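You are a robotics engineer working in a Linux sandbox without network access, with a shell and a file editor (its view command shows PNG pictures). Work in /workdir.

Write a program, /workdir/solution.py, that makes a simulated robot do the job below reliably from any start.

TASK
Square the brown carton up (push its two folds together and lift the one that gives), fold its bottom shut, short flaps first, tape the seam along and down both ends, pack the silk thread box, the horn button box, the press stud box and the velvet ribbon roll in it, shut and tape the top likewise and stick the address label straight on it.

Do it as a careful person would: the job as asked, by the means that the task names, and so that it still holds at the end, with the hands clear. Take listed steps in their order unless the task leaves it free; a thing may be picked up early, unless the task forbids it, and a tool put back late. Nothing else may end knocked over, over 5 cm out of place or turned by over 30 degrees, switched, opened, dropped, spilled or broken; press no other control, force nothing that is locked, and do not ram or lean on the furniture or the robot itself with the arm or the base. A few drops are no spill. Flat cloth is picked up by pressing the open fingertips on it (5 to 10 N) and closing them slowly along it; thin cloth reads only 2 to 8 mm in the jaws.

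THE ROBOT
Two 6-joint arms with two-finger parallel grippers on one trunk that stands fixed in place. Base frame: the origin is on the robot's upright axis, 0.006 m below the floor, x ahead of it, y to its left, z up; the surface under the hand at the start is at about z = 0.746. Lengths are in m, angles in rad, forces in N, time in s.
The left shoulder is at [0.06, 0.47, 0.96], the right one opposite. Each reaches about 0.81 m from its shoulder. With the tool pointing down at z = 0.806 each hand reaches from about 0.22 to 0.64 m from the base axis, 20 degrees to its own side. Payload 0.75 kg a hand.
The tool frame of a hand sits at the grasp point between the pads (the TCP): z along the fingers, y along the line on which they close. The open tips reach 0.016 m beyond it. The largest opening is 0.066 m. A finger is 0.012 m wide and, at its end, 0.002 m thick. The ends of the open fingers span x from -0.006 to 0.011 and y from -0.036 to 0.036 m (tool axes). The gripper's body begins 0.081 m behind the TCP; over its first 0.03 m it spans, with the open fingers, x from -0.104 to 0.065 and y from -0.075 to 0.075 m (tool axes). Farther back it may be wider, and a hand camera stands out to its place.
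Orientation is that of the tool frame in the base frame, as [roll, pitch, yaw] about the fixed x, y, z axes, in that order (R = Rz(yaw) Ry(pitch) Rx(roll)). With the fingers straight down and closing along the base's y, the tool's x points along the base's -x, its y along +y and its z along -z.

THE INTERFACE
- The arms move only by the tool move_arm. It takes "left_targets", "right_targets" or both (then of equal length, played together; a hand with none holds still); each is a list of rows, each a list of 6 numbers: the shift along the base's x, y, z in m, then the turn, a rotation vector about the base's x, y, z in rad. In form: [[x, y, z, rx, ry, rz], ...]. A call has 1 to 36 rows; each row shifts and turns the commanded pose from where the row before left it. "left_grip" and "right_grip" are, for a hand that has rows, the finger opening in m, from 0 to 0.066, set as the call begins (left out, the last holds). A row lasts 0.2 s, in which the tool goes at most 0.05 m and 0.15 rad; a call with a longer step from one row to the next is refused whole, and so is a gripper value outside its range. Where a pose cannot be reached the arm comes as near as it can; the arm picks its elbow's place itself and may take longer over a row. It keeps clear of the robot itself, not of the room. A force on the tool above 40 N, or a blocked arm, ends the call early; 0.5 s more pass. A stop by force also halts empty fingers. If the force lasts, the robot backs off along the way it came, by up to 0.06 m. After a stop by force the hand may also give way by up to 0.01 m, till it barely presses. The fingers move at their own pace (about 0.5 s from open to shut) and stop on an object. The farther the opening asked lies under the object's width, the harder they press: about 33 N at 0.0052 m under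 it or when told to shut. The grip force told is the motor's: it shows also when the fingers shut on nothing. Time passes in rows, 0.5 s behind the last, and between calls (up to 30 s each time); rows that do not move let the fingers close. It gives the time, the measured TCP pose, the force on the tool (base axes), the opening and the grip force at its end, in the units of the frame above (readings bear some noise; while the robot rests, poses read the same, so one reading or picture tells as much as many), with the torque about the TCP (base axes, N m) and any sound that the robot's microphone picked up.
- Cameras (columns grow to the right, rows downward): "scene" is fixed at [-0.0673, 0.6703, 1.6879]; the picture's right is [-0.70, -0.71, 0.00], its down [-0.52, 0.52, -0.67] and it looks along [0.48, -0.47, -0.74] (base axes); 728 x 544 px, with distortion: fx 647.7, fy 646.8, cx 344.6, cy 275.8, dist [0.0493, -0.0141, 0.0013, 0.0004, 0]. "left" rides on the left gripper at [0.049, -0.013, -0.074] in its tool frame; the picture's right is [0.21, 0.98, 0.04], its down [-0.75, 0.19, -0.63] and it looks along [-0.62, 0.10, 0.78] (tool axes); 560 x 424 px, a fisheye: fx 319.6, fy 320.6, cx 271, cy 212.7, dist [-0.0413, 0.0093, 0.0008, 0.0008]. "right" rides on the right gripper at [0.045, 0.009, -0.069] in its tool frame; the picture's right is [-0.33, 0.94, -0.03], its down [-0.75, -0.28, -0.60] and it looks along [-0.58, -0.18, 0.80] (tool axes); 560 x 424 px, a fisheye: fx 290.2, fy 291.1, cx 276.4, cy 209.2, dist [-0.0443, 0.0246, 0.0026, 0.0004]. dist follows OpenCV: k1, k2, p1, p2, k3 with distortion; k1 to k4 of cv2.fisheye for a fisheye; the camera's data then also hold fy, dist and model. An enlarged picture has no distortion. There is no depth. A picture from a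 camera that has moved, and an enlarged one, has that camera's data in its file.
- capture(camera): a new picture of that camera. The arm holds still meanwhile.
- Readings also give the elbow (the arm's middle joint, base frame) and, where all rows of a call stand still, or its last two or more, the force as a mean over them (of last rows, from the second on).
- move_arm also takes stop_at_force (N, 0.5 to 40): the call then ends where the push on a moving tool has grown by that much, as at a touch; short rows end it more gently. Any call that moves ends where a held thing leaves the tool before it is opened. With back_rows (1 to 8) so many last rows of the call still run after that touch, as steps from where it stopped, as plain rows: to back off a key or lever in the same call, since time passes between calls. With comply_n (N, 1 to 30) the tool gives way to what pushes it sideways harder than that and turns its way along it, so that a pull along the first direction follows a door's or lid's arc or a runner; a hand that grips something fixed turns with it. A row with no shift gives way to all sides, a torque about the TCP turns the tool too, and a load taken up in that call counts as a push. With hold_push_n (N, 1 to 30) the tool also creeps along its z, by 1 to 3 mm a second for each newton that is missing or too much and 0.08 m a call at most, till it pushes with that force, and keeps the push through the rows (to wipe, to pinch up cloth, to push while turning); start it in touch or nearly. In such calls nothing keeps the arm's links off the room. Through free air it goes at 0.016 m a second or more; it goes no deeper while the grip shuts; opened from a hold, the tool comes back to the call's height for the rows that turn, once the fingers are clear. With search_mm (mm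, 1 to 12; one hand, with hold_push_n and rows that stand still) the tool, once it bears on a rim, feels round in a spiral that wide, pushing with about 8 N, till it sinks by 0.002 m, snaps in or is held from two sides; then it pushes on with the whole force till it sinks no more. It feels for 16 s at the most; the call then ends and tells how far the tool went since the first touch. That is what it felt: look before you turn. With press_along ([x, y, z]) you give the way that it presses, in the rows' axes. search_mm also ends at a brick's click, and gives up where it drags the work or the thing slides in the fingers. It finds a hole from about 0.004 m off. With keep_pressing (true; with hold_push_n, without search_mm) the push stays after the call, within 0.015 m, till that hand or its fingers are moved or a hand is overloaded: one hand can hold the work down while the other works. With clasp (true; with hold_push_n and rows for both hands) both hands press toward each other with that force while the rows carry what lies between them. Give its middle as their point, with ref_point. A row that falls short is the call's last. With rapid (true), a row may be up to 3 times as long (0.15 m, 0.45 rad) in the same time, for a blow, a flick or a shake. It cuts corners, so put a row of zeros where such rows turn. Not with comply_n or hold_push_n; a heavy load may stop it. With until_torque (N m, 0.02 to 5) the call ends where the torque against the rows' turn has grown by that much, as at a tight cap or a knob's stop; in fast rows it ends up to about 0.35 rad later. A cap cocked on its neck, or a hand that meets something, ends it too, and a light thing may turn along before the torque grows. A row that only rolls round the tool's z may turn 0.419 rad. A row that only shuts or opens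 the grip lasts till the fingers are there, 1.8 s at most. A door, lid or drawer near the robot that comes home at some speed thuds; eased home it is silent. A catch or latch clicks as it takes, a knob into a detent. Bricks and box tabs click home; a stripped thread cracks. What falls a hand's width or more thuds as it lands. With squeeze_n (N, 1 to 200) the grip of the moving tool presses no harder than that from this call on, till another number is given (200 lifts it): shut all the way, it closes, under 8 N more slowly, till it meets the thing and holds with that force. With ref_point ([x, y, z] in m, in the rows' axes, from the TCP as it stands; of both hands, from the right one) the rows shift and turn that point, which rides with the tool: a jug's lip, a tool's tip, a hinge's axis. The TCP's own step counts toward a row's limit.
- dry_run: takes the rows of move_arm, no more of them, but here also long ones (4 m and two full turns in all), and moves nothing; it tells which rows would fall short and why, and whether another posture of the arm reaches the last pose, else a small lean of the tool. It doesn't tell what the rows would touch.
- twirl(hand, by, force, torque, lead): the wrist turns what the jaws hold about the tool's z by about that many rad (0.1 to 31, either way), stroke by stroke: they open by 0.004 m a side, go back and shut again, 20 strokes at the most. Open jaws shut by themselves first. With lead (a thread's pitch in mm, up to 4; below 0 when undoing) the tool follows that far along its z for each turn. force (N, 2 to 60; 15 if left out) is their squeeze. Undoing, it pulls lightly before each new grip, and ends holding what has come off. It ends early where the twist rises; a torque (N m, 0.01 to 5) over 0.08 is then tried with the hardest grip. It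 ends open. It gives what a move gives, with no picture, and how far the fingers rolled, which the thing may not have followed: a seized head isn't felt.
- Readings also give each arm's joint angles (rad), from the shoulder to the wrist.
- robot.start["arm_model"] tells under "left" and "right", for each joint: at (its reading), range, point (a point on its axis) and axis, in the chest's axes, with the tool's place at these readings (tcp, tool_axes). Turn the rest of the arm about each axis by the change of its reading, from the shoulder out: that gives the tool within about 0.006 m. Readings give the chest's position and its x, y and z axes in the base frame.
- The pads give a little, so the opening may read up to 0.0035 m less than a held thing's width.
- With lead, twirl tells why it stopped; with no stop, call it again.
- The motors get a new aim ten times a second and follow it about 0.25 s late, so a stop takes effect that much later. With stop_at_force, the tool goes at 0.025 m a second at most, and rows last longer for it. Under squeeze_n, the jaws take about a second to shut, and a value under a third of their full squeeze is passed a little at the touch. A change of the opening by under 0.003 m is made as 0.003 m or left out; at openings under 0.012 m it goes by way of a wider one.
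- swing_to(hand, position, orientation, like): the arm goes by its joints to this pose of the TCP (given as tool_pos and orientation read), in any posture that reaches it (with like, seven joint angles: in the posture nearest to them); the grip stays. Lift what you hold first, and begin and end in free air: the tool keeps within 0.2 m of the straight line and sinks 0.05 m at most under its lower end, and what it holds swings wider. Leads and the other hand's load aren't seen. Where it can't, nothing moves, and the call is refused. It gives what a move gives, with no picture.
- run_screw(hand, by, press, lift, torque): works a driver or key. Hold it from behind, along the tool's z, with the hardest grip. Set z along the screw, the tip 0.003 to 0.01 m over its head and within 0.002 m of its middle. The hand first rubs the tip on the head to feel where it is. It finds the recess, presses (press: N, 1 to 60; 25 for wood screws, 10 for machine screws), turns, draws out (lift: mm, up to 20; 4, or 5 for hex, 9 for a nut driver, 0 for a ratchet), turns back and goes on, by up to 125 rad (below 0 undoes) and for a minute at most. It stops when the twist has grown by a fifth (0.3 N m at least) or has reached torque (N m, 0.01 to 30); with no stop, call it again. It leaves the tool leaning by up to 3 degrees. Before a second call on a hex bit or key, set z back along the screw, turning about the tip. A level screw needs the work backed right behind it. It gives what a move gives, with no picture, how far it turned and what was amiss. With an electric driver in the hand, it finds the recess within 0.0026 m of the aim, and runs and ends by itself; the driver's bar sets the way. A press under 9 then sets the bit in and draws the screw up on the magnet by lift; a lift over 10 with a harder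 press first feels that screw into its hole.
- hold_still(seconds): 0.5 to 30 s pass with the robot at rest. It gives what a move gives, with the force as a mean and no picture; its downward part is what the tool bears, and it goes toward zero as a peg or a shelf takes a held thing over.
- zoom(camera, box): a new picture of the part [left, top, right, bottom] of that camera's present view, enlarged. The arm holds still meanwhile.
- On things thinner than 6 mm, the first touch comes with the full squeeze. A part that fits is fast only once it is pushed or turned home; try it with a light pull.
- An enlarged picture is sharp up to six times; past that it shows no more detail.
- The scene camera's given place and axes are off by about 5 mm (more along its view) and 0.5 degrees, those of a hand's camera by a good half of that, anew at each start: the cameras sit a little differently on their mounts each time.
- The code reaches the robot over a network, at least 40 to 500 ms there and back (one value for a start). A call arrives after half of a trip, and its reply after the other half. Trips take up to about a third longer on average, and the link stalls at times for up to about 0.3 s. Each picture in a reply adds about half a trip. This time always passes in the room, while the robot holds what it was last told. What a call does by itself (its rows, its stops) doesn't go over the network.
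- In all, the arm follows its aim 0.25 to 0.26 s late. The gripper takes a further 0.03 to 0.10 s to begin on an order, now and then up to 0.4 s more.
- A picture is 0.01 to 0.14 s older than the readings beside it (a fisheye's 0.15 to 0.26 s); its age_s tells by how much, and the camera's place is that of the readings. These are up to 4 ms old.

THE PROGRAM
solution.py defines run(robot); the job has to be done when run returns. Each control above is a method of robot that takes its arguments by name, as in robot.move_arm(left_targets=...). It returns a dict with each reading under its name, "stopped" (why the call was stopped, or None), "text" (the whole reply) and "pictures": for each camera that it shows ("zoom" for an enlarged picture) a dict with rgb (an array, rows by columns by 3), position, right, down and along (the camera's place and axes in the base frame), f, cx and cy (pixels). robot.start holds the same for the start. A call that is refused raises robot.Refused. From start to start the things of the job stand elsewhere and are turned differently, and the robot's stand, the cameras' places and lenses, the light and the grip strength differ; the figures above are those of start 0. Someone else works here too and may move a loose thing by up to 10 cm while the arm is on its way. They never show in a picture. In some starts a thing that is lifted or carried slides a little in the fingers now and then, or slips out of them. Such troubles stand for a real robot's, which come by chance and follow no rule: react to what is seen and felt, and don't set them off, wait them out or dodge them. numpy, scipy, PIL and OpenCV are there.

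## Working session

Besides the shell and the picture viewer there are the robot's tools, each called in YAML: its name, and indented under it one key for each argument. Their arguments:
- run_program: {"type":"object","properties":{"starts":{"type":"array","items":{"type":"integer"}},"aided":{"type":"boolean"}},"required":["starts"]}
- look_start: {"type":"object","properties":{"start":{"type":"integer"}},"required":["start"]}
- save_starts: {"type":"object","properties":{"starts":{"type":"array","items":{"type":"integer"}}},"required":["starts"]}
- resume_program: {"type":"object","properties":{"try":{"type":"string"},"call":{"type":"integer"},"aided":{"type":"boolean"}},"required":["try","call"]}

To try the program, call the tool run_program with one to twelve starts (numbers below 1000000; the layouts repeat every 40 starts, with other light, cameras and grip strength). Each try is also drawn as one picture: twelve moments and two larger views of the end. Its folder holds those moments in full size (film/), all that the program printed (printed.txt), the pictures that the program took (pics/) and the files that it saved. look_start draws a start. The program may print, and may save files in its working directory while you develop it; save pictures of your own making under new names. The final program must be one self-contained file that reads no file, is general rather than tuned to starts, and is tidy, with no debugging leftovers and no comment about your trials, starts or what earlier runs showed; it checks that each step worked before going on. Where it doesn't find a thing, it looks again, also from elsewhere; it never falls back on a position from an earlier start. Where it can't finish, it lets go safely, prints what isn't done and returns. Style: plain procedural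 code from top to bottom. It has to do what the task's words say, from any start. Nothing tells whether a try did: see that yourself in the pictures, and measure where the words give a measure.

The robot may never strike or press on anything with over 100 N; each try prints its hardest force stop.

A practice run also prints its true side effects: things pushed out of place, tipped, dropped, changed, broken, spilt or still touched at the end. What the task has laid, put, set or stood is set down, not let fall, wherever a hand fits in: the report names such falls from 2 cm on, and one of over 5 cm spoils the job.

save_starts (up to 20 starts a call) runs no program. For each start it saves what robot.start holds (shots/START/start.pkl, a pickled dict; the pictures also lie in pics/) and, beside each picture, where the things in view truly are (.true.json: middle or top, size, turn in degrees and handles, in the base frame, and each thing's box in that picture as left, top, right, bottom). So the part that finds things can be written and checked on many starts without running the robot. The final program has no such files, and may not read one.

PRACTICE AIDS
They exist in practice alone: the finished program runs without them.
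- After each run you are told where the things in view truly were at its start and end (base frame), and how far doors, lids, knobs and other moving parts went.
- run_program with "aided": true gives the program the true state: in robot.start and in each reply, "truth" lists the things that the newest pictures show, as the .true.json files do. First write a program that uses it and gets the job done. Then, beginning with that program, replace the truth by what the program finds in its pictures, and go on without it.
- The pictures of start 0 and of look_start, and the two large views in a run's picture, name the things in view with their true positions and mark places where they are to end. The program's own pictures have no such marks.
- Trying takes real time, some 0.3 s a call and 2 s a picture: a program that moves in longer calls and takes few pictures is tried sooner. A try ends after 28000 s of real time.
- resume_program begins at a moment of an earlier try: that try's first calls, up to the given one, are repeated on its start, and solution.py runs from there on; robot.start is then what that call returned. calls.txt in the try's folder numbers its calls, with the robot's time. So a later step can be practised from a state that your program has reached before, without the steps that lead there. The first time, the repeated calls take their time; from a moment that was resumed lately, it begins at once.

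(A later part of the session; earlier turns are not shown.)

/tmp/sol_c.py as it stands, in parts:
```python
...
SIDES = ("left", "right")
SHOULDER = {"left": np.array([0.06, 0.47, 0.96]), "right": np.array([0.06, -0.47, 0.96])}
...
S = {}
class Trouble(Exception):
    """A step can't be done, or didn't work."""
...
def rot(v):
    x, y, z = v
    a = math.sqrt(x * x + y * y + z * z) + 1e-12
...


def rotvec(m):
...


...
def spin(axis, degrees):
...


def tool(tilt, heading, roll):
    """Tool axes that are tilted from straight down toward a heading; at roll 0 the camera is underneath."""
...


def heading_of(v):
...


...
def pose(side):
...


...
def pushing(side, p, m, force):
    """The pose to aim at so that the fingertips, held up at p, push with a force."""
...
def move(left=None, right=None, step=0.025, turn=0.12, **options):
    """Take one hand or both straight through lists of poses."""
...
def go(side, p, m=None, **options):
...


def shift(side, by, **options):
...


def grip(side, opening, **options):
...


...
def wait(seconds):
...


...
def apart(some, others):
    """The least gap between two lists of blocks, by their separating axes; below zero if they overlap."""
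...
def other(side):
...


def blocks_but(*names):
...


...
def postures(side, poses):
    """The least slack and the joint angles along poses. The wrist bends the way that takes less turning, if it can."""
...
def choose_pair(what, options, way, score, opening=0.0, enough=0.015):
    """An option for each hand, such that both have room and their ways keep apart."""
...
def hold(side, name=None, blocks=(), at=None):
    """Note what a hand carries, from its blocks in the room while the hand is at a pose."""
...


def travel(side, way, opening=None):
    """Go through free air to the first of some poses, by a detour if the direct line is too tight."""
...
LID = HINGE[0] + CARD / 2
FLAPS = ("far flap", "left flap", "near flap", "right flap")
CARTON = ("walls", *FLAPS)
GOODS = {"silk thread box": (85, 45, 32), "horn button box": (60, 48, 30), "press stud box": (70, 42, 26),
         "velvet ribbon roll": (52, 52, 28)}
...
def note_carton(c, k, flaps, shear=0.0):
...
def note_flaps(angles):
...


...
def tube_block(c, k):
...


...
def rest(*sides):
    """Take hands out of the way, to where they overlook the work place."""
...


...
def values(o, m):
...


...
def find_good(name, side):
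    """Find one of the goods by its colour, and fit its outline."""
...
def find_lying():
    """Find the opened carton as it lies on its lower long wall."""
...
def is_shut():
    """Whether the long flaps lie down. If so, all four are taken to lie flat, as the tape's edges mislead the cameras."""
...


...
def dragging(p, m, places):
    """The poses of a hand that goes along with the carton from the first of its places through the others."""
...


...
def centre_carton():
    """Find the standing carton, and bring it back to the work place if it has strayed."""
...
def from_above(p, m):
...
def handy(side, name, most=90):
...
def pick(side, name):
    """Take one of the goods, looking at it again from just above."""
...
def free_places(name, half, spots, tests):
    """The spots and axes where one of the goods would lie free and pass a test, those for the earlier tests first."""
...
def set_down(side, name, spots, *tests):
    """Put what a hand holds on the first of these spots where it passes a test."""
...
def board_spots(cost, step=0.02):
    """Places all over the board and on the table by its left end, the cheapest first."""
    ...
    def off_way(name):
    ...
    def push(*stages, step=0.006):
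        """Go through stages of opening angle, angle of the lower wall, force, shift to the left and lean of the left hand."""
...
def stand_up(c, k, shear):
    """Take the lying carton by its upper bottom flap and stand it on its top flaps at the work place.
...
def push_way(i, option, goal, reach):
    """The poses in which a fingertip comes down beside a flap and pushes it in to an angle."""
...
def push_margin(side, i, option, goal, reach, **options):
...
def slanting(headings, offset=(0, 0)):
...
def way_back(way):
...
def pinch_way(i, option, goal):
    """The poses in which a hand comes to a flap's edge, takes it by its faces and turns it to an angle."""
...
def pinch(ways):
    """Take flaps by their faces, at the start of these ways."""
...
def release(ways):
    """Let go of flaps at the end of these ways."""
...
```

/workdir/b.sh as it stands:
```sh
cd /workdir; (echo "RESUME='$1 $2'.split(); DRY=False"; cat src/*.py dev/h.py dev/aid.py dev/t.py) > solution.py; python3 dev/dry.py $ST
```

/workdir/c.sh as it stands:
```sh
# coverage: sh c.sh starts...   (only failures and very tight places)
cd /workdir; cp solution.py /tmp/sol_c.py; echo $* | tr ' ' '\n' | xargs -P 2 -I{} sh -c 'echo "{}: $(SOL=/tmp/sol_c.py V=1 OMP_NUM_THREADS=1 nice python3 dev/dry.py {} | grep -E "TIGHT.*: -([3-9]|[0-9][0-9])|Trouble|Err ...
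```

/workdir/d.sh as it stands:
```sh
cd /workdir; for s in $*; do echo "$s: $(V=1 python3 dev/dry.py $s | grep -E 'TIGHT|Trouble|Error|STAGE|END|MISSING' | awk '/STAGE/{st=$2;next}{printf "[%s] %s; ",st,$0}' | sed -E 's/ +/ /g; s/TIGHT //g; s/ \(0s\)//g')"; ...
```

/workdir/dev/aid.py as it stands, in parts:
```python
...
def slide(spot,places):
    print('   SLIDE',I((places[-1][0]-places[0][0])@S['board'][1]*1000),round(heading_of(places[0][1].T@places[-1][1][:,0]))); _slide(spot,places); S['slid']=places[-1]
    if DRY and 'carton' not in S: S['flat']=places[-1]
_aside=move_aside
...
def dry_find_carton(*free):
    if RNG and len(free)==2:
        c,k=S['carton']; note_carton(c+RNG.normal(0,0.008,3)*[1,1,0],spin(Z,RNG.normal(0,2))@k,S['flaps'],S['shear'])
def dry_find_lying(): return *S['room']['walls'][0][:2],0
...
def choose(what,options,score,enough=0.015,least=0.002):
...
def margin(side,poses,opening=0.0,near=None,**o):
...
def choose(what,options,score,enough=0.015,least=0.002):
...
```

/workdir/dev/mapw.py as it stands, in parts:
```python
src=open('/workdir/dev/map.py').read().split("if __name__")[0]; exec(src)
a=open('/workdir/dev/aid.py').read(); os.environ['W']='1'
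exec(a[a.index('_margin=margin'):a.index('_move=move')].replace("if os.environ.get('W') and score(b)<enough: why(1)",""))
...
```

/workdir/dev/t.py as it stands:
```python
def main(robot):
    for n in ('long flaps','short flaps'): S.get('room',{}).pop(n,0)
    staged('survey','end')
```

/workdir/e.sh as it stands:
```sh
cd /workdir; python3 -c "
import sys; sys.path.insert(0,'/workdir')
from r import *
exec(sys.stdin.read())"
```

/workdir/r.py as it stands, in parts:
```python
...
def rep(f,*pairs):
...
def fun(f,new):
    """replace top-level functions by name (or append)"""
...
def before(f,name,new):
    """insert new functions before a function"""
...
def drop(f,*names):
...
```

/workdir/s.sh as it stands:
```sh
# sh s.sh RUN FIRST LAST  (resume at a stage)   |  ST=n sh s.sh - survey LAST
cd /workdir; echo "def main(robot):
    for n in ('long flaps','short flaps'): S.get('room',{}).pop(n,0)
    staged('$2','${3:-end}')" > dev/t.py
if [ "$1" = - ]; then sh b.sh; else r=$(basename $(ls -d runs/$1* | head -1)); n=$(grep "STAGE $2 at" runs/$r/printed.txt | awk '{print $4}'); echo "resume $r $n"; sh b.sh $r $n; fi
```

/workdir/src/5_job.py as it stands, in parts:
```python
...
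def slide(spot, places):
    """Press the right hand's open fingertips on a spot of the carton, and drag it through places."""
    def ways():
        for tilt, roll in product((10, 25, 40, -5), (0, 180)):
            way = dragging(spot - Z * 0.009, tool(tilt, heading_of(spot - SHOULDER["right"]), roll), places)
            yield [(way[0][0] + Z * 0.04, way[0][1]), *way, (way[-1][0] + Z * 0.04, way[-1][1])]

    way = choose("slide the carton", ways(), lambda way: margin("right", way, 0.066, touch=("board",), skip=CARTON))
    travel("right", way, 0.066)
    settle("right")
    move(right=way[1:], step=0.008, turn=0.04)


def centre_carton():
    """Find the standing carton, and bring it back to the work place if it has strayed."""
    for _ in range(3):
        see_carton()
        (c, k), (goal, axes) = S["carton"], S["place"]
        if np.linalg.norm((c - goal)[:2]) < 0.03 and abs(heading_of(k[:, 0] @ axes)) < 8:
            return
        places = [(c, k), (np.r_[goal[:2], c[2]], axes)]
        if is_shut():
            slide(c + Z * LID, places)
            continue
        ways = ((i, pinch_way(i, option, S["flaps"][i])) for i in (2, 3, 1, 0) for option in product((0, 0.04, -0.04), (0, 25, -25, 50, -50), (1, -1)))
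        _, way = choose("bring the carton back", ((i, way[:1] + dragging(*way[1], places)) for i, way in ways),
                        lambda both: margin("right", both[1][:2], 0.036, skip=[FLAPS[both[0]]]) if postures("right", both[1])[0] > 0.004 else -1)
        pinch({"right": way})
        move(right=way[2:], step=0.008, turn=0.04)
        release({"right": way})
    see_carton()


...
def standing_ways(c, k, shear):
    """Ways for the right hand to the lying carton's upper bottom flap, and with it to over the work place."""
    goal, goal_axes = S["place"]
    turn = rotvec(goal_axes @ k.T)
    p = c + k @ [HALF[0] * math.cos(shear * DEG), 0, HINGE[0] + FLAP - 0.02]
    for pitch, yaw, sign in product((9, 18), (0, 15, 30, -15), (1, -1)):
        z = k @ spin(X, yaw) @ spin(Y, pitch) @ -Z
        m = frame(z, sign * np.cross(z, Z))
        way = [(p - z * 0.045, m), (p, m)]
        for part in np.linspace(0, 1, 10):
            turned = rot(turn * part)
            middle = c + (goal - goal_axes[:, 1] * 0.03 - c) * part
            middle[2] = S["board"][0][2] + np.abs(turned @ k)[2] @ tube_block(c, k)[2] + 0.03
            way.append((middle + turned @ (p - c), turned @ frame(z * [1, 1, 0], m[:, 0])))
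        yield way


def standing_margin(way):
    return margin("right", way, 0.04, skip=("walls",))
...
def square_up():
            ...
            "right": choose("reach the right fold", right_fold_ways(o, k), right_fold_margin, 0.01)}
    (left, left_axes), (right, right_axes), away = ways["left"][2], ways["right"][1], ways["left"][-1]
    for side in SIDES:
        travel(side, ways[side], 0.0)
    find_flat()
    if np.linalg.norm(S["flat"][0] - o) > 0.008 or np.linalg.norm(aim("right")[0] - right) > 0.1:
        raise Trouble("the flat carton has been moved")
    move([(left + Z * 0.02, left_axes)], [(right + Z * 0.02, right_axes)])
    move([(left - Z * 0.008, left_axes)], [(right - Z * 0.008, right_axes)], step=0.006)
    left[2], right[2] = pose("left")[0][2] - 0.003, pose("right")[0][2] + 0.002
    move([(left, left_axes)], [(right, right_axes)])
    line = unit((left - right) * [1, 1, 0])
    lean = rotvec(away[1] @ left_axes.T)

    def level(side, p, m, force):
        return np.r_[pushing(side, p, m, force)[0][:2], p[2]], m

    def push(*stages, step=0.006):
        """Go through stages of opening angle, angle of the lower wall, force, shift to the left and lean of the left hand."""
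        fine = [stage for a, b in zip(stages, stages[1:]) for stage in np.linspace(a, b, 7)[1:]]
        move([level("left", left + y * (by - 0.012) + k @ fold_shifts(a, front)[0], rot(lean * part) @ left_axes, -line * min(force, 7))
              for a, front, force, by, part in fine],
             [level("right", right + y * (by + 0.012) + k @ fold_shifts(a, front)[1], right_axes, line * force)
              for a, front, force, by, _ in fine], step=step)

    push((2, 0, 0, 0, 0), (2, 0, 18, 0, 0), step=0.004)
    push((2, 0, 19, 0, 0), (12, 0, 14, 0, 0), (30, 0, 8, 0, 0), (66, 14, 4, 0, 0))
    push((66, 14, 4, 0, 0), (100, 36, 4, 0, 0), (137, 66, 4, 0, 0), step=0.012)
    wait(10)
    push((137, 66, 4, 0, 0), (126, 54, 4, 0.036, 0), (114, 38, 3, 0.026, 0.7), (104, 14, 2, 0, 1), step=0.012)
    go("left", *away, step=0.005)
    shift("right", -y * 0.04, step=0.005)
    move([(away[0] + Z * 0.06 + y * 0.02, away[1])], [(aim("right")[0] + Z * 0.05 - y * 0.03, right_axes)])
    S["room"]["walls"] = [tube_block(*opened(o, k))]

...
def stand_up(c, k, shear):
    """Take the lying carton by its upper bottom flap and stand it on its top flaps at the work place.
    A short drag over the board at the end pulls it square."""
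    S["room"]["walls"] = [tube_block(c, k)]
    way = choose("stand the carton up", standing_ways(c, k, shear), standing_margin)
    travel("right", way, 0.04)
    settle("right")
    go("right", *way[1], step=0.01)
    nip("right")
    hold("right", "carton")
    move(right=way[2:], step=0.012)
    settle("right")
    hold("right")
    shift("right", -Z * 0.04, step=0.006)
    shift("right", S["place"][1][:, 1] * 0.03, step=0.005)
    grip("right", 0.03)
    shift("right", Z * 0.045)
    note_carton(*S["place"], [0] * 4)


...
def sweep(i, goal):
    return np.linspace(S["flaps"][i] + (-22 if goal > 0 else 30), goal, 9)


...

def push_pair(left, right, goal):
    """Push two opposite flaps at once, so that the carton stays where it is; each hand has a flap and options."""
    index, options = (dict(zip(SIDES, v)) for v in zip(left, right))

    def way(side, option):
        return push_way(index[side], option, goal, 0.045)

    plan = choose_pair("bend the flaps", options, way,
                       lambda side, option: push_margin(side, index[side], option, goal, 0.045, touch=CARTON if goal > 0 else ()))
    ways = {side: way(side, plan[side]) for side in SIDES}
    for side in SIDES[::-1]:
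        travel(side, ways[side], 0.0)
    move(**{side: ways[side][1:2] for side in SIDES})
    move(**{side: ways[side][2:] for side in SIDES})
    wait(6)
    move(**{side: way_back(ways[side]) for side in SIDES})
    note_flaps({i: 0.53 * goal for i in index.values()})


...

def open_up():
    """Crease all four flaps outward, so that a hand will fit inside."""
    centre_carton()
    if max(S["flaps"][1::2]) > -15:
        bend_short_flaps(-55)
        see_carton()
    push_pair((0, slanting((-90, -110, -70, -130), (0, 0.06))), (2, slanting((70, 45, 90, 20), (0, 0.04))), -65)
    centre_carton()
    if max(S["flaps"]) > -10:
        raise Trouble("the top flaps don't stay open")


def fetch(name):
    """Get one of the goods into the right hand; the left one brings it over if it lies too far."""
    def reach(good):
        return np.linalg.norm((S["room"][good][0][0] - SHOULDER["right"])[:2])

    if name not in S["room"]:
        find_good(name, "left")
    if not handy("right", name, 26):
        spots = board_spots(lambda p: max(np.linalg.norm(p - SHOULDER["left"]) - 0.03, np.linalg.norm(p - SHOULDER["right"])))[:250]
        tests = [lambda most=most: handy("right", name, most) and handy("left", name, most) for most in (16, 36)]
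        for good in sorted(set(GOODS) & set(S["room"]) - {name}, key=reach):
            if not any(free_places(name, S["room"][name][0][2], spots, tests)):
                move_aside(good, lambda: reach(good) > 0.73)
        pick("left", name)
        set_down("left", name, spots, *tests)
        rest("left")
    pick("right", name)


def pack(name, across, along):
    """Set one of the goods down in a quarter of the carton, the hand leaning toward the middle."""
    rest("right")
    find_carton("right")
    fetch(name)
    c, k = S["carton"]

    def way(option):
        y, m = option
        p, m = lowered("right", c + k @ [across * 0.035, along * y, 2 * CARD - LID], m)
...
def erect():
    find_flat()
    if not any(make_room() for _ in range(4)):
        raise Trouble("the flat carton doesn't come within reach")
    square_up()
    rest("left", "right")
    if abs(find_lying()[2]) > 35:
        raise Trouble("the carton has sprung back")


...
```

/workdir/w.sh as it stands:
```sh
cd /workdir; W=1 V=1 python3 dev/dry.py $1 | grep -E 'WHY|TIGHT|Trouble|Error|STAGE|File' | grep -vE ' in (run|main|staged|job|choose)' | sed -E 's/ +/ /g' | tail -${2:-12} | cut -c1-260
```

```bash
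cd /workdir; sh e.sh <<'EOF'
rep(J,'move([(left - Z * 0.008, left_axes)], [(right - Z * 0.008, right_axes)], step=0.006)','move([(left - Z * 0.005, left_axes)], [(right - Z * 0.001, right_axes)], step=0.004)',
'''    push((2, 0, 0, 0, 0), (2, 0, 18, 0, 0), step=0.004)
    push((2, 0, 19, 0, 0), (12, 0, 14, 0, 0),''','''    push((2, 0, 0, 0, 0), (2, 0, 14, 0, 0), step=0.004)
    right += y * np.clip((pose("right")[0] - right) @ y - 0.012, -0.005, 0.012)
    push((2, 0, 16, 0, 0), (2, 0, 21, 0, 0), step=0.004)
    push((2, 0, 22, 0, 0), (12, 0, 16, 0, 0),''',
'''        yield way


def standing_margin''','''        over, m = way[-1]
        yield way + [(over + goal_axes[:, 1] * 0.03 + Z * 0.005, spin(goal_axes[:, 1], -12) @ m)]


def standing_margin''',
'move(right=way[2:], step=0.012)\n    settle','move(right=way[2:-1], step=0.012)\n    settle',
'''    hold("right")
    shift("right", -Z * 0.04, step=0.006)''','''    hold("right")
    note_carton(*S["place"], [0] * 4)
    shift("right", -Z * 0.04, step=0.006)''',
'''    grip("right", 0.03)
    shift("right", Z * 0.045)
    note_carton(*S["place"], [0] * 4)
''','''    grip("right", 0.036)
    go("right", *way[-1])
''','''    rest("left", "right")
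    stand_up(*find_lying())''','''    if "carton" not in S:
        rest("left", "right")
        stand_up(*find_lying())''',
'''            way = dragging(spot - Z * 0.009, tool(tilt, heading_of(spot - SHOULDER["right"]), roll), places)
            yield [(way[0][0] + Z * 0.04, way[0][1]), *way, (way[-1][0] + Z * 0.04, way[-1][1])]
''','''            way = dragging(spot, tool(tilt, heading_of(spot - SHOULDER["right"]), roll), places)
            (p, m), by = way[-1], way[-1][0] - spot
            beyond = p + by * 0.01 / max(0.01, np.linalg.norm(by)), rot(0.3 * rotvec(m @ way[0][1].T)) @ m
            pressed = [(np.r_[p[:2], pushing("right", p, m, -Z * 8)[0][2]], m) for p, m in (*way, beyond)]
            yield [(spot + Z * 0.03, way[0][1]), *pressed, (p + Z * 0.03, m)]
''','and drag it through places."""','and drag it through places and,\n    as it lags, a little beyond."""',
'''        if is_shut():
            slide(c + Z * LID, places)
            continue
        ways = ((i, pinch_way(i, option, S["flaps"][i])) for i in (2, 3, 1, 0) for option in product((0, 0.04, -0.04), (0, 25, -25, 50, -50), (1, -1)))
        _, way = choose("bring the carton back", ((i, way[:1] + dragging(*way[1], places)) for i, way in ways),
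                        lambda both: margin("right", both[1][:2], 0.036, skip=[FLAPS[both[0]]]) if postures("right", both[1])[0] > 0.004 else -1)
        pinch({"right": way})
        move(right=way[2:], step=0.008, turn=0.04)
        release({"right": way})
''','''        if is_shut():
            slide(c + Z * LID, places)
        else:
            tow(places)
        note_carton(*places[-1], S["flaps"], S["shear"])
''','(-22 if goal > 0 else 30)','(-22 if goal > 0 else 38)')
before(J,'centre_carton','''
def tow(places):
    """Take the open carton by a flap, and drag it through places."""
    def ways():
        for i, *option in product((2, 3, 1, 0), (0, 0.04, -0.04), (0, 25, -25, 50, -50), (1, -1)):
            start, at, *_ = pinch_way(i, option, 0)
            yield [start, *dragging(*at, places)], FLAPS[i]

    way, _ = choose("drag the carton", ways(), lambda both: min(postures("right", both[0])[0], margin("right", both[0][:2], 0.036, skip=both[1:])))
    pinch({"right": way})
    move(right=way[2:], step=0.008, turn=0.04)
    release({"right": way})
''')
fun(J,'''
def open_up():
    """Crease all four flaps outward, so that a hand will fit inside."""
    index = {"left": 0, "right": 2}

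    def way(side, option, goal=-65):
        return pinch_way(index[side], option, goal)

    centre_carton()
    if max(S["flaps"][::2]) > -15:
        options = {"left": product((0.03, 0.05, 0.01), (40, 30, 50, 20), (1, -1)), "right": product((0, -0.03, 0.03), (-30, -40, -50, -15), (1, -1))}
        plan = choose_pair("open the long flaps", options, way, lambda side, option: margin(side, way(side, option), 0.02, skip=[FLAPS[index[side]]]))
        ways = {side: way(side, plan[side]) for side in SIDES}
        pinch(ways)
        move(**{side: ways[side][2:] for side in SIDES}, turn=0.07)
        wait(6)
        release({side: way(side, plan[side], -36) for side in SIDES})
        note_flaps({0: -33, 2: -33})
        centre_carton()
    if max(S["flaps"][1::2]) > -15:
        bend_short_flaps(-55)
        centre_carton()
    if max(S["flaps"]) > -10:
        raise Trouble("the top flaps don't stay open")


def bend_short_flaps(goal):
    """Push both short flaps at once, so that the carton stays where it is."""
    index = {"left": 1, "right": 3}

    def way(side, option):
        return push_way(index[side], option, goal, 0.045)

    plan = choose_pair("bend the short flaps", {"left": slanting((-90, -110, -70, -130, -50)), "right": slanting((90, 70, 110, 50))}, way,
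                       lambda side, option: push_margin(side, index[side], option, goal, 0.045, touch=CARTON if goal > 0 else ()))
    ways = {side: way(side, plan[side]) for side in SIDES}
    for side in SIDES[::-1]:
        travel(side, ways[side], 0.0)
    move(**{side: ways[side][1:2] for side in SIDES})
    move(**{side: ways[side][2:] for side in SIDES})
    wait(6)
    move(**{side: way_back(ways[side]) for side in SIDES})
    note_flaps({i: 0.53 * goal for i in index.values()})
''')
drop(J,'push_pair')
rep('dev/aid.py','RNG.normal(0,0.008,3)','RNG.normal(0,0.006,3)','RNG.normal(0,2)','RNG.normal(0,1.5)',"S['slid']=places[-1]\n","S['slid']=places[-1]; S.pop('slid') if 'carton' in S else 0\n")
EOF
sed -i 's/|SLIDE|ASIDE"/"/' c.sh; ST=7 sh s.sh - survey end; sh d.sh 3 8 | cut -c1-600; for s in 0 106 120; do echo "-- $s"; sh w.sh $s 5 | grep -v File; done
```

```text
END 381 1046
3: [stand] stand the carton up: 5; [seal1] push the left flap: 8 (1s); [seal1] push the right flap: 15 (1s); [open] Trouble: there is no room to open the long flaps; [open] END 173 462; 
8: [seal1] push the left flap: 7 (1s); [seal1] push the right flap: 15 (1s); [open] open the long flaps: 7 (1s); [silk] pack the silk thread box: 6; [horn] pack the horn button box: 4; [press] pack the press stud box: 6; [velvet] pack the velvet ribbon roll: 3; [seal2] push the left flap: 12 (2s); [end] END 396 1091; 
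-- 0
 WHY r z[ 0.29 -0.41 -0.87] (2.7,-1.5,-1.1) . . . . . . . . robot:12
 WHY r z[ 0.29 -0.41 -0.87] (-0.5,1.5,-1.1) . . . . . . . . robot:12
 WHY r z[ 0.15 -0.21 -0.97] q3=2.89:11 . . . . . . . . (1.1,-1.0,1.2)
Trouble: there is no room to open the long flaps
-- 106
 WHY l z[-0.27 -0.03 -0.96] (-0.3,1.1,0.6) robot:-23 robot:-30
Trouble: there is no room to take the horn button box
-- 120
 WHY l z[-0.45 0.25 -0.86] (-0.3,1.6,0.5) robot:1 robot:-12
Trouble: there is no room to take the horn button box
```

```bash
cd /workdir; for s in 0 3; do echo "-- $s"; sh w.sh $s 12 | grep 'WHY l' | tail -3; done; for s in 105 127 139; do echo "-- $s"; sh w.sh $s 7 | cut -c1-150; done
```

```text
-- 0
 WHY l z[ 0.37 -0.53 -0.77] (0.0,0.7,-0.1) left flap:3 left flap:5 left flap:9 left flap:11 . . . . label:2
 WHY l z[ 0.44 -0.63 -0.64] (0.1,0.3,-0.1) left flap:0 left flap:0 left flap:1 left flap:2 left flap:6 . . . label:1
 WHY l z[ 0.37 -0.53 -0.77] (0.0,0.7,-0.1) left flap:11 . . . . . . . label:-0
-- 3
 WHY l z[ 0.38 -0.67 -0.64] (-0.3,0.4,0.4) left flap:0 left flap:0 left flap:1 left flap:2 left flap:6 . . . label:-2
 WHY l z[ 0.38 -0.67 -0.64] (-0.3,0.4,-2.7) left flap:-2 left flap:-2 left flap:3 left flap:5 left flap:9 . . . label:-2
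 WHY l z[ 0.38 -0.67 -0.64] (-0.3,0.4,-2.8) left flap:11 left flap:11 . . . . . q1=1.15:6 q1=1.24:-3
-- 105
 WHY l z[ 0.4 -0.65 -0.64] (-0.2,0.3,0.3) left flap:0 left flap:0 left flap:1 left flap:2 left flap:6 . . . label:1
 WHY l z[ 0.33 -0.55 -0.77] q5=-3.01:-1 q5=-3.01:-1 left flap:8 left flap:11 . . . . . label:1
 WHY r z[ 0.13 -0.22 -0.97] q3=2.89:11 . . . . . . . . (1.0,-1.0,1.2)
 WHY r z[ 0.13 -0.22 -0.97] (-0.2,1.5,-1.1) . . . . . . . . robot:10
 WHY r z[ 0.13 -0.22 -0.97] (-0.2,1.4,-1.1) . . . . . . . . robot:10
 File "/workdir/solution.py", line 1793, in open_up
Trouble: there is no room to open the long flaps
-- 127
 TIGHT pack the velvet ribbon roll: 3 (0s)
 WHY r z[ 0.33 0.16 -0.93] (-0.1,1.0,-1.4) . walls:6 walls:6 near flap:3
STAGE seal2 at 279
 TIGHT push the left flap: 12 (1s)
 TIGHT hold the carton down: 14 (0s)
STAGE label at 369
STAGE end at 394
-- 139
STAGE velvet at 254
 TIGHT pack the velvet ribbon roll: 3 (0s)
 WHY r z[ 0.35 0.05 -0.94] (-0.2,1.0,-1.4) . walls:8 walls:3 walls:3
STAGE seal2 at 275
 TIGHT push the left flap: 12 (1s)
STAGE label at 364
STAGE end at 393
```

```bash
cd /workdir; sh e.sh <<'EOF'
rep(J,'''    def way(side, option, goal=-65):
        return pinch_way(index[side], option, goal)
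''','''    def way(side, option, part=1.0):
        return pinch_way(index[side], option[1:], option[0] * part)
''','''        options = {"left": product((0.03, 0.05, 0.01), (40, 30, 50, 20), (1, -1)), "right": product((0, -0.03, 0.03), (-30, -40, -50, -15), (1, -1))}
        plan = choose_pair("open the long flaps", options, way, lambda side, option: margin(side, way(side, option), 0.02, skip=[FLAPS[index[side]]]))
''','''        options = {"left": product((-65, -58, -50), (0.03, 0.05, 0.01, -0.01), (40, 30, 50, 20), (1, -1)),
                   "right": product((-65, -58), (0, -0.03, 0.03), (-30, -40, -50, -15), (1, -1))}
        plan = choose_pair("open the long flaps", options, way,
                           lambda side, option: margin(side, way(side, option), 0.02, skip=[FLAPS[index[side]]]), 0.036, 0.008)
''','way(side, plan[side], -36)','way(side, plan[side], 0.55)','note_flaps({0: -33, 2: -33})','note_flaps({index[side]: plan[side][0] / 2 for side in SIDES})')
EOF
ST=7 sh s.sh - survey end; sh c.sh 0 3 12 13 8 105
```

```text
END 386 1066
0: [silk] take the silk thread box; 
3: 
8: 
12: 
13: 
105: [518,-287,746] 4; [silk] move the left hand; 
```

```bash
cd /workdir; sh w.sh 0 5 | grep -v File; (cat dev/plot.py; echo "
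import sys
_tr=travel
def travel(side,way,opening=None):
    try: _tr(side,way,opening)
    except Trouble:
        for at in (aim(side),way[0]): print(explain(side,[at],max(width(side),opening or 0),None,dict(beside=resting(other(side))))[1])
        print(S[side]['q'],postures(side,way)[1][0],sys._getframe(1).f_code.co_name); raise
def main(robot):
    try: staged('survey','silk')
    finally: plot(sys.argv[1])") > dev/t.py; ST=0 sh b.sh >/dev/null; V=1 python3 dev/dry.py 105 | grep -A3 '^l z'; python3 mont.py 2 400 /tmp/p_0.png /tmp/p_105.png
```

```text
 WHY l z[ 0.05 -0.71 -0.7 ] far700 far700 far721
Trouble: there is no room to take the silk thread box
l z[ 0.5  -0.12 -0.86] left flap:-1
l z[ 0.21 -0.62 -0.75] (-1.1,0.3,1.0)
[-1.1553  0.6099  1.5614  0.6559  0.7346 -1.6363] [-0.9166  0.4757  1.8517 -1.0521  0.2508  1.0272] set_down
210 L[355 16 816] e[0 0 0] 0d F[0 0 0] g44.0   heard:  
dir/solution.py", line 2241, in staged
```

View /workdir/pics/m.png

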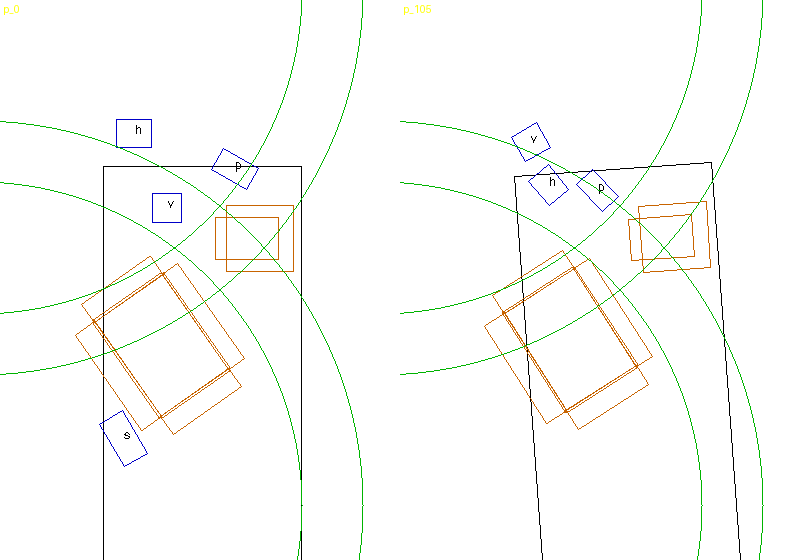

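```bash
cd /workdir; sh e.sh <<'EOF'
fun(J,'''
def grasp_margin(side, name, at):
    way = from_above(*at)
    lifted = [(c + p - at[0], k, half) for c, k, half in S["room"].get(name, []) for p, _ in way]
    return min(margin(side, way, 0.066, touch=("board", name)), apart(lifted, blocks_but("board", "walls", "feeder", *GOODS)))


def move_aside(name, *tests):
    """Put one of the goods where it is not in the way."""
    if not handy("left", name):
        hand_over("right", name)
    was = S["room"][name][0][0]
    pick("left", name)
    set_down("left", name, board_spots(lambda p: np.linalg.norm(p - was) + 0.8 * np.linalg.norm(p - SHOULDER["left"])), *tests)


def fetch(name):
    """Get one of the goods into the right hand."""
    if name not in S["room"]:
        find_good(name, "left")
    if not handy("right", name, 26) and handy("left", name):
        hand_over("left", name)
    pick("right", name)
''')
before(J,'move_aside','''
def hand_over(side, name):
    """Bring one of the goods to where the other hand can take it; others that take up that place are moved first."""
    def reach(good):
        return np.linalg.norm((S["room"][good][0][0] - SHOULDER["right"])[:2])

    spots = board_spots(lambda p: max(np.linalg.norm(p - SHOULDER[side]) - 0.03, np.linalg.norm(p - SHOULDER[other(side)])))[:250]
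    tests = [lambda most=most: handy(other(side), name, most) and handy(side, name, most) for most in (16, 36)]
    for good in sorted(set(GOODS) & set(S["room"]) - {name}, key=reach):
        if not any(free_places(name, S["room"][name][0][2], spots, tests)) and handy("left", good):
            move_aside(good, lambda: reach(good) > 0.73, lambda: reach(good) > 0.66)
    pick(side, name)
    set_down(side, name, spots, *tests)
    rest(side)
''')
rep(J,'shift(side, Z * 0.05, step=0.012)\n            return','return move(**{side: from_above(*at)[1::-1]}, step=0.012)',
'''    def off_way(name):
        return apart(S["room"][name], [tube_block(*S["place"])]) > 0.035 and''','''    def off_way(name, gap=0.035):
        return apart(S["room"][name], [tube_block(*S["place"])]) > gap and''','lambda: off_way(name) and','lambda: off_way(name, 0.06) and',
'if not handy("right", name, 26) and handy("left", name):','if not handy("right", name, 26) and (handy("left", name) or not handy("right", name)):')
EOF
ST=7 sh s.sh - survey end; sh c.sh 0 105 16 13; (sh c.sh $(seq 0 19) $(seq 100 139) > /tmp/cov.txt 2>&1 &) ; sleep 2
```

```text
END 385 1065
0: [silk] TypeError: move_aside() takes 2 positional arguments but 3 were given; 
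13: 
16: 
105: [518,-287,746] 4; [silk] move the right hand: -6; 
```

run_program:
  starts: [12,13,3,0]
  aided: true

```text
start 12: the program ran to its end; ended at 851 s after 384 calls; force stops 0; side effects: none; picture: runs/094_start12/film.png
truly, at the start (base frame, m): brown carton middle [0.421, -0.134, 0.763], turned -100.0 degrees; silk thread box middle [0.321, 0.074, 0.777], turned 40.0 degrees; brown carton inside top [0.377, -0.126, 0.84], turned -100.0 degrees; horn button box middle [0.391, 0.228, 0.776], turned 178.0 degrees; press stud box middle [0.424, 0.124, 0.774], turned -109.0 degrees; velvet ribbon roll middle [0.396, 0.045, 0.776], turned 115.0 degrees; address label middle [0.534, 0.075, 0.836], turned -100.0 degrees; brown carton left bottom flap middle [0.342, -0.089, 0.769], turned to 0.0 degrees (shut 90.0, open 0.0); brown carton front bottom flap middle [0.333, -0.118, 0.763], turned to 0.0 degrees (shut 90.0, open 0.0); brown carton left wall middle [0.426, -0.104, 0.769], turned to 2.0 degrees (shut 90.0, open 0.0); brown carton back bottom flap middle [0.307, -0.266, 0.772], turned to 0.0 degrees (shut 90.0, open 0.0); black project board middle [0.403, -0.207, 0.755], turned -100.0 degrees; brown carton back wall middle [0.395, -0.281, 0.772], turned to 178.0 degrees (shut 90.0, open 0.0); brown carton left top flap middle [0.51, -0.119, 0.769], turned to 0.0 degrees (shut 90.0, open 0.0); brown carton front top flap middle [0.508, -0.149, 0.763], turned to 0.0 degrees (shut 90.0, open 0.0); brown carton back top flap middle [0.482, -0.297, 0.772], turned to 0.0 degrees (shut 90.0, open 0.0)
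truly, at the end (base frame, m): brown carton middle [0.337, -0.216, 0.888], turned -50.0 degrees; silk thread box middle [0.321, 0.074, 0.777], turned 40.0 degrees; brown carton inside top [0.396, -0.167, 0.932], turned -50.0 degrees; horn button box middle [0.391, 0.228, 0.776], turned 178.0 degrees; press stud box middle [0.424, 0.124, 0.774], turned -109.0 degrees; velvet ribbon roll middle [0.322, 0.169, 0.776], turned 55.0 degrees; address label middle [0.534, 0.075, 0.836], turned -100.0 degrees; brown carton left bottom flap middle [0.352, -0.116, 0.936], turned to 88.1 degrees (shut 90.0, open 0.0); brown carton left wall middle [0.327, -0.086, 0.888], turned to 88.8 degrees (shut 90.0, open 0.0); red tape gun middle [0.356, -0.524, 0.79], turned 0.0 degrees; brown carton back bottom flap middle [0.433, -0.139, 0.962], turned to 52.5 degrees (shut 90.0, open 0.0); brown carton front bottom flap middle [0.361, -0.197, 0.961], turned to 53.2 degrees (shut 90.0, open 0.0); brown carton left top flap middle [0.327, -0.086, 0.803], turned to 0.0 degrees (shut 90.0, open 0.0); brown carton back wall middle [0.456, -0.119, 0.888], turned to 91.2 degrees (shut 90.0, open 0.0); brown carton right bottom flap middle [0.442, -0.219, 0.936], turned to 88.0 degrees (shut 90.0, open 0.0); brown carton back top flap middle [0.456, -0.119, 0.799], turned to -0.0 degrees (shut 90.0, open 0.0)
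truly, parts that move: brown carton left bottom flap turns from 90 (shut) to 0 (open) degrees: 0 at the start, 0 to 140.5 on the way, 88.1 at the end; brown carton front bottom flap turns from 90 (shut) to 0 (open) degrees: 0 at the start, -1.5 to 90.3 on the way, 53.2 at the end; brown carton left wall turns from 90 (shut) to 0 (open) degrees: 2 at the start, 2 to 135 on the way, 88.8 at the end; brown carton back bottom flap turns from 90 (shut) to 0 (open) degrees: 0 at the start, -1.7 to 90.3 on the way, 52.5 at the end; brown carton back wall turns from 90 (shut) to 0 (open) degrees: 178 at the start, 45 to 178 on the way, 91.2 at the end; brown carton left top flap turns from 90 (shut) to 0 (open) degrees: 0 at the start, 0 to 0 on the way, 0 at the end; brown carton front top flap turns from 90 (shut) to 0 (open) degrees: 0 at the start, -0.8 to 4.9 on the way, 3.1 at the end; brown carton back top flap turns from 90 (shut) to 0 (open) degrees: 0 at the start, -1 to 1.7 on the way, -0 at the end

start 13: the program ran to its end; ended at 919 s after 403 calls; force stops 0; side effects: none; picture: runs/094_start13/film.png
truly, at the start (base frame, m): brown carton middle [0.415, -0.335, 0.761], turned -105.0 degrees; silk thread box middle [0.339, -0.075, 0.774], turned -119.0 degrees; brown carton inside top [0.372, -0.323, 0.838], turned -105.0 degrees; horn button box middle [0.375, 0.029, 0.773], turned -15.0 degrees; press stud box middle [0.444, -0.028, 0.771], turned -82.0 degrees; velvet ribbon roll middle [0.395, -0.15, 0.772], turned -38.0 degrees; address label middle [0.548, -0.138, 0.834], turned -105.0 degrees; brown carton back wall middle [0.375, -0.479, 0.77], turned to 178.0 degrees (shut 90.0, open 0.0); black project board middle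 [0.39, -0.405, 0.753], turned -105.0 degrees; brown carton back bottom flap middle [0.29, -0.455, 0.77], turned to 0.0 degrees (shut 90.0, open 0.0); brown carton left wall middle [0.423, -0.306, 0.767], turned to 2.0 degrees (shut 90.0, open 0.0); brown carton back top flap middle [0.461, -0.503, 0.77], turned to 0.0 degrees (shut 90.0, open 0.0); brown carton front bottom flap middle [0.33, -0.311, 0.761], turned to 0.0 degrees (shut 90.0, open 0.0); brown carton left bottom flap middle [0.341, -0.283, 0.767], turned to 0.0 degrees (shut 90.0, open 0.0); brown carton front top flap middle [0.501, -0.358, 0.761], turned to 0.0 degrees (shut 90.0, open 0.0); brown carton left top flap middle [0.505, -0.328, 0.767], turned to 0.0 degrees (shut 90.0, open 0.0)
truly, at the end (base frame, m): brown carton middle [0.408, -0.201, 0.811], turned -53.0 degrees; silk thread box middle [0.383, 0.108, 0.762], turned 180.0 degrees; brown carton inside top [0.346, -0.247, 0.767], turned -53.0 degrees; horn button box middle [0.375, 0.029, 0.773], turned -15.0 degrees; press stud box middle [0.445, -0.028, 0.771], turned -82.0 degrees; velvet ribbon roll middle [0.478, 0.082, 0.76], turned 23.0 degrees; address label middle [0.548, -0.138, 0.834], turned -105.0 degrees; brown carton back top flap middle [0.268, -0.304, 0.895], turned to -31.3 degrees (shut 90.0, open 0.0); brown carton left top flap middle [0.271, -0.146, 0.892], turned to -29.0 degrees (shut 90.0, open 0.0); brown carton back wall middle [0.284, -0.292, 0.811], turned to 89.8 degrees (shut 90.0, open 0.0); brown carton right top flap middle [0.422, -0.349, 0.89], turned to -32.7 degrees (shut 90.0, open 0.0); brown carton front top flap middle [0.426, -0.188, 0.893], turned to -35.0 degrees (shut 90.0, open 0.0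); brown carton right wall middle [0.41, -0.333, 0.811], turned to 90.2 degrees (shut 90.0, open 0.0); brown carton left wall middle [0.282, -0.161, 0.811], turned to 90.2 degrees (shut 90.0, open 0.0); brown carton back bottom flap middle [0.315, -0.27, 0.761], turned to 90.1 degrees (shut 90.0, open 0.0); brown carton right bottom flap middle [0.387, -0.302, 0.765], turned to 89.8 degrees (shut 90.0, open 0.0)
truly, parts that move: brown carton back wall turns from 90 (shut) to 0 (open) degrees: 178 at the start, 45 to 178 on the way, 89.8 at the end; brown carton back bottom flap turns from 90 (shut) to 0 (open) degrees: 0 at the start, -1.7 to 90.3 on the way, 90.1 at the end; brown carton left wall turns from 90 (shut) to 0 (open) degrees: 2 at the start, 2 to 135 on the way, 90.2 at the end; brown carton back top flap turns from 90 (shut) to 0 (open) degrees: 0 at the start, -56.8 to 1.3 on the way, -31.3 at the end; brown carton front bottom flap turns from 90 (shut) to 0 (open) degrees: 0 at the start, 0 to 90.3 on the way, 90.1 at the end; brown carton left bottom flap turns from 90 (shut) to 0 (open) degrees: 0 at the start, 0 to 140 on the way, 89.8 at the end; brown carton front top flap turns from 90 (shut) to 0 (open) degrees: 0 at the start, -62.9 to 3.3 on the way, -35 at the end; brown carton left top flap turns from 90 (shut) to 0 (open) degrees: 0 at the start, -53 to 0 on the way, -29 at the end

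start 3: the program ran to its end; ended at 263 s after 145 calls; force stops 0; side effects: silk thread box was let fall 3 cm into its place; picture: runs/094_start3/film.png
truly, at the start (base frame, m): brown carton middle [0.525, -0.159, 0.76], turned -88.0 degrees; silk thread box middle [0.387, 0.015, 0.774], turned -145.0 degrees; brown carton inside top [0.48, -0.16, 0.837], turned -88.0 degrees; horn button box middle [0.391, 0.123, 0.773], turned 69.0 degrees; press stud box middle [0.481, 0.133, 0.771], turned -160.0 degrees; velvet ribbon roll middle [0.485, 0.036, 0.772], turned -160.0 degrees; address label middle [0.591, 0.069, 0.834], turned -88.0 degrees; brown carton left bottom flap middle [0.439, -0.132, 0.767], turned to 0.0 degrees (shut 90.0, open 0.0); brown carton front bottom flap middle [0.436, -0.162, 0.76], turned to 0.0 degrees (shut 90.0, open 0.0); brown carton back bottom flap middle [0.441, -0.312, 0.769], turned to 0.0 degrees (shut 90.0, open 0.0); brown carton left wall middle [0.524, -0.129, 0.767], turned to 2.0 degrees (shut 90.0, open 0.0); black project board middle [0.522, -0.234, 0.752], turned -88.0 degrees; brown carton back wall middle [0.53, -0.309, 0.769], turned to 178.0 degrees (shut 90.0, open 0.0); brown carton left top flap middle [0.608, -0.125, 0.767], turned to 0.0 degrees (shut 90.0, open 0.0); brown carton front top flap middle [0.613, -0.155, 0.76], turned to 0.0 degrees (shut 90.0, open 0.0); brown carton back top flap middle [0.619, -0.305, 0.769], turned to 0.0 degrees (shut 90.0, open 0.0)
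truly, at the end (base frame, m): brown carton middle [0.525, -0.159, 0.76], turned -88.0 degrees; silk thread box middle [0.387, 0.015, 0.774], turned -147.0 degrees; brown carton inside top [0.48, -0.16, 0.837], turned -88.0 degrees; horn button box middle [0.391, 0.123, 0.773], turned 69.0 degrees; press stud box middle [0.481, 0.133, 0.771], turned -160.0 degrees; velvet ribbon roll middle [0.485, 0.036, 0.772], turned -160.0 degrees; address label middle [0.591, 0.069, 0.834], turned -88.0 degrees; brown carton left bottom flap middle [0.439, -0.132, 0.767], turned to 0.0 degrees (shut 90.0, open 0.0); brown carton front bottom flap middle [0.436, -0.162, 0.76], turned to 0.0 degrees (shut 90.0, open 0.0); brown carton left wall middle [0.524, -0.129, 0.767], turned to 2.0 degrees (shut 90.0, open 0.0); red tape gun middle [0.543, -0.554, 0.787], turned 12.0 degrees; label feeder middle [0.617, 0.07, 0.796], turned -88.0 degrees; brown carton left top flap middle [0.608, -0.125, 0.767], turned to 0.0 degrees (shut 90.0, open 0.0); brown carton right bottom flap middle [0.446, -0.342, 0.763], turned to -0.0 degrees (shut 90.0, open 0.0); brown carton front top flap middle [0.613, -0.155, 0.76], turned to 0.0 degrees (shut 90.0, open 0.0); black project board middle [0.522, -0.234, 0.752], turned -88.0 degrees
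truly, parts that move: brown carton left bottom flap turns from 90 (shut) to 0 (open) degrees: 0 at the start, 0 to 0 on the way, 0 at the end; brown carton front bottom flap turns from 90 (shut) to 0 (open) degrees: 0 at the start, 0 to 0 on the way, 0 at the end; brown carton back bottom flap turns from 90 (shut) to 0 (open) degrees: 0 at the start, 0 to 0 on the way, 0 at the end; brown carton left wall turns from 90 (shut) to 0 (open) degrees: 2 at the start, 2 to 2 on the way, 2 at the end; brown carton back wall turns from 90 (shut) to 0 (open) degrees: 178 at the start, 178 to 178 on the way, 178 at the end; brown carton left top flap turns from 90 (shut) to 0 (open) degrees: 0 at the start, 0 to 0 on the way, 0 at the end; brown carton front top flap turns from 90 (shut) to 0 (open) degrees: 0 at the start, 0 to 0 on the way, 0 at the end; brown carton back top flap turns from 90 (shut) to 0 (open) degrees: 0 at the start, 0 to 0 on the way, 0 at the end

start 0: the program ran to its end; ended at 539 s after 291 calls; force stops 0; side effects: none; picture: runs/094_start0/film.png
truly, at the start (base frame, m): brown carton middle [0.551, -0.187, 0.76], turned -87.0 degrees; silk thread box middle [0.355, -0.164, 0.775], turned 58.0 degrees; brown carton inside top [0.507, -0.189, 0.836], turned -87.0 degrees; horn button box middle [0.329, 0.082, 0.774], turned -88.0 degrees; press stud box middle [0.527, 0.143, 0.772], turned -30.0 degrees; velvet ribbon roll middle [0.408, -0.018, 0.772], turned 62.0 degrees; address label middle [0.551, 0.016, 0.833], turned -90.0 degrees; brown carton back bottom flap middle [0.472, -0.342, 0.769], turned to 0.0 degrees (shut 90.0, open 0.0); black project board middle [0.469, -0.283, 0.752], turned -90.0 degrees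; brown carton front bottom flap middle [0.462, -0.192, 0.76], turned to 0.0 degrees (shut 90.0, open 0.0); brown carton back wall middle [0.56, -0.336, 0.769], turned to 178.0 degrees (shut 90.0, open 0.0); brown carton left bottom flap middle [0.464, -0.162, 0.766], turned to 0.0 degrees (shut 90.0, open 0.0); brown carton left wall middle [0.549, -0.156, 0.766], turned to 2.0 degrees (shut 90.0, open 0.0); brown carton back top flap middle [0.649, -0.331, 0.769], turned to 0.0 degrees (shut 90.0, open 0.0); red tape gun middle [0.476, -0.604, 0.787], turned 10.0 degrees; brown carton front top flap middle [0.64, -0.181, 0.76], turned to 0.0 degrees (shut 90.0, open 0.0)
truly, at the end (base frame, m): brown carton middle [0.551, -0.187, 0.76], turned -87.0 degrees; silk thread box middle [0.317, -0.083, 0.775], turned 91.0 degrees; brown carton inside top [0.507, -0.189, 0.836], turned -87.0 degrees; horn button box middle [0.329, 0.082, 0.774], turned -88.0 degrees; press stud box middle [0.527, 0.143, 0.772], turned -30.0 degrees; velvet ribbon roll middle [0.408, -0.018, 0.772], turned 62.0 degrees; address label middle [0.551, 0.016, 0.833], turned -90.0 degrees; brown carton left bottom flap middle [0.464, -0.162, 0.766], turned to 0.0 degrees (shut 90.0, open 0.0); brown carton front bottom flap middle [0.462, -0.192, 0.76], turned to 0.0 degrees (shut 90.0, open 0.0); brown carton left wall middle [0.549, -0.156, 0.766], turned to 2.0 degrees (shut 90.0, open 0.0); black project board middle [0.469, -0.283, 0.752], turned -90.0 degrees; label feeder middle [0.577, 0.016, 0.795], turned -90.0 degrees; brown carton back bottom flap middle [0.472, -0.342, 0.769], turned to 0.0 degrees (shut 90.0, open 0.0); brown carton left top flap middle [0.634, -0.151, 0.766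], turned to 0.0 degrees (shut 90.0, open 0.0); brown carton front top flap middle [0.64, -0.181, 0.76], turned to 0.0 degrees (shut 90.0, open 0.0); brown carton back wall middle [0.56, -0.336, 0.769], turned to 178.0 degrees (shut 90.0, open 0.0)
truly, parts that move: brown carton back bottom flap turns from 90 (shut) to 0 (open) degrees: 0 at the start, 0 to 0 on the way, 0 at the end; brown carton front bottom flap turns from 90 (shut) to 0 (open) degrees: 0 at the start, 0 to 0 on the way, 0 at the end; brown carton back wall turns from 90 (shut) to 0 (open) degrees: 178 at the start, 178 to 178 on the way, 178 at the end; brown carton left bottom flap turns from 90 (shut) to 0 (open) degrees: 0 at the start, 0 to 0 on the way, 0 at the end; brown carton left wall turns from 90 (shut) to 0 (open) degrees: 2 at the start, 2 to 2 on the way, 2 at the end; brown carton back top flap turns from 90 (shut) to 0 (open) degrees: 0 at the start, 0 to 0 on the way, 0 at the end; brown carton front top flap turns from 90 (shut) to 0 (open) degrees: 0 at the start, 0 to 0 on the way, 0 at the end; brown carton left top flap turns from 90 (shut) to 0 (open) degrees: 0 at the start, 0 to 0 on the way, 0 at the end
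```

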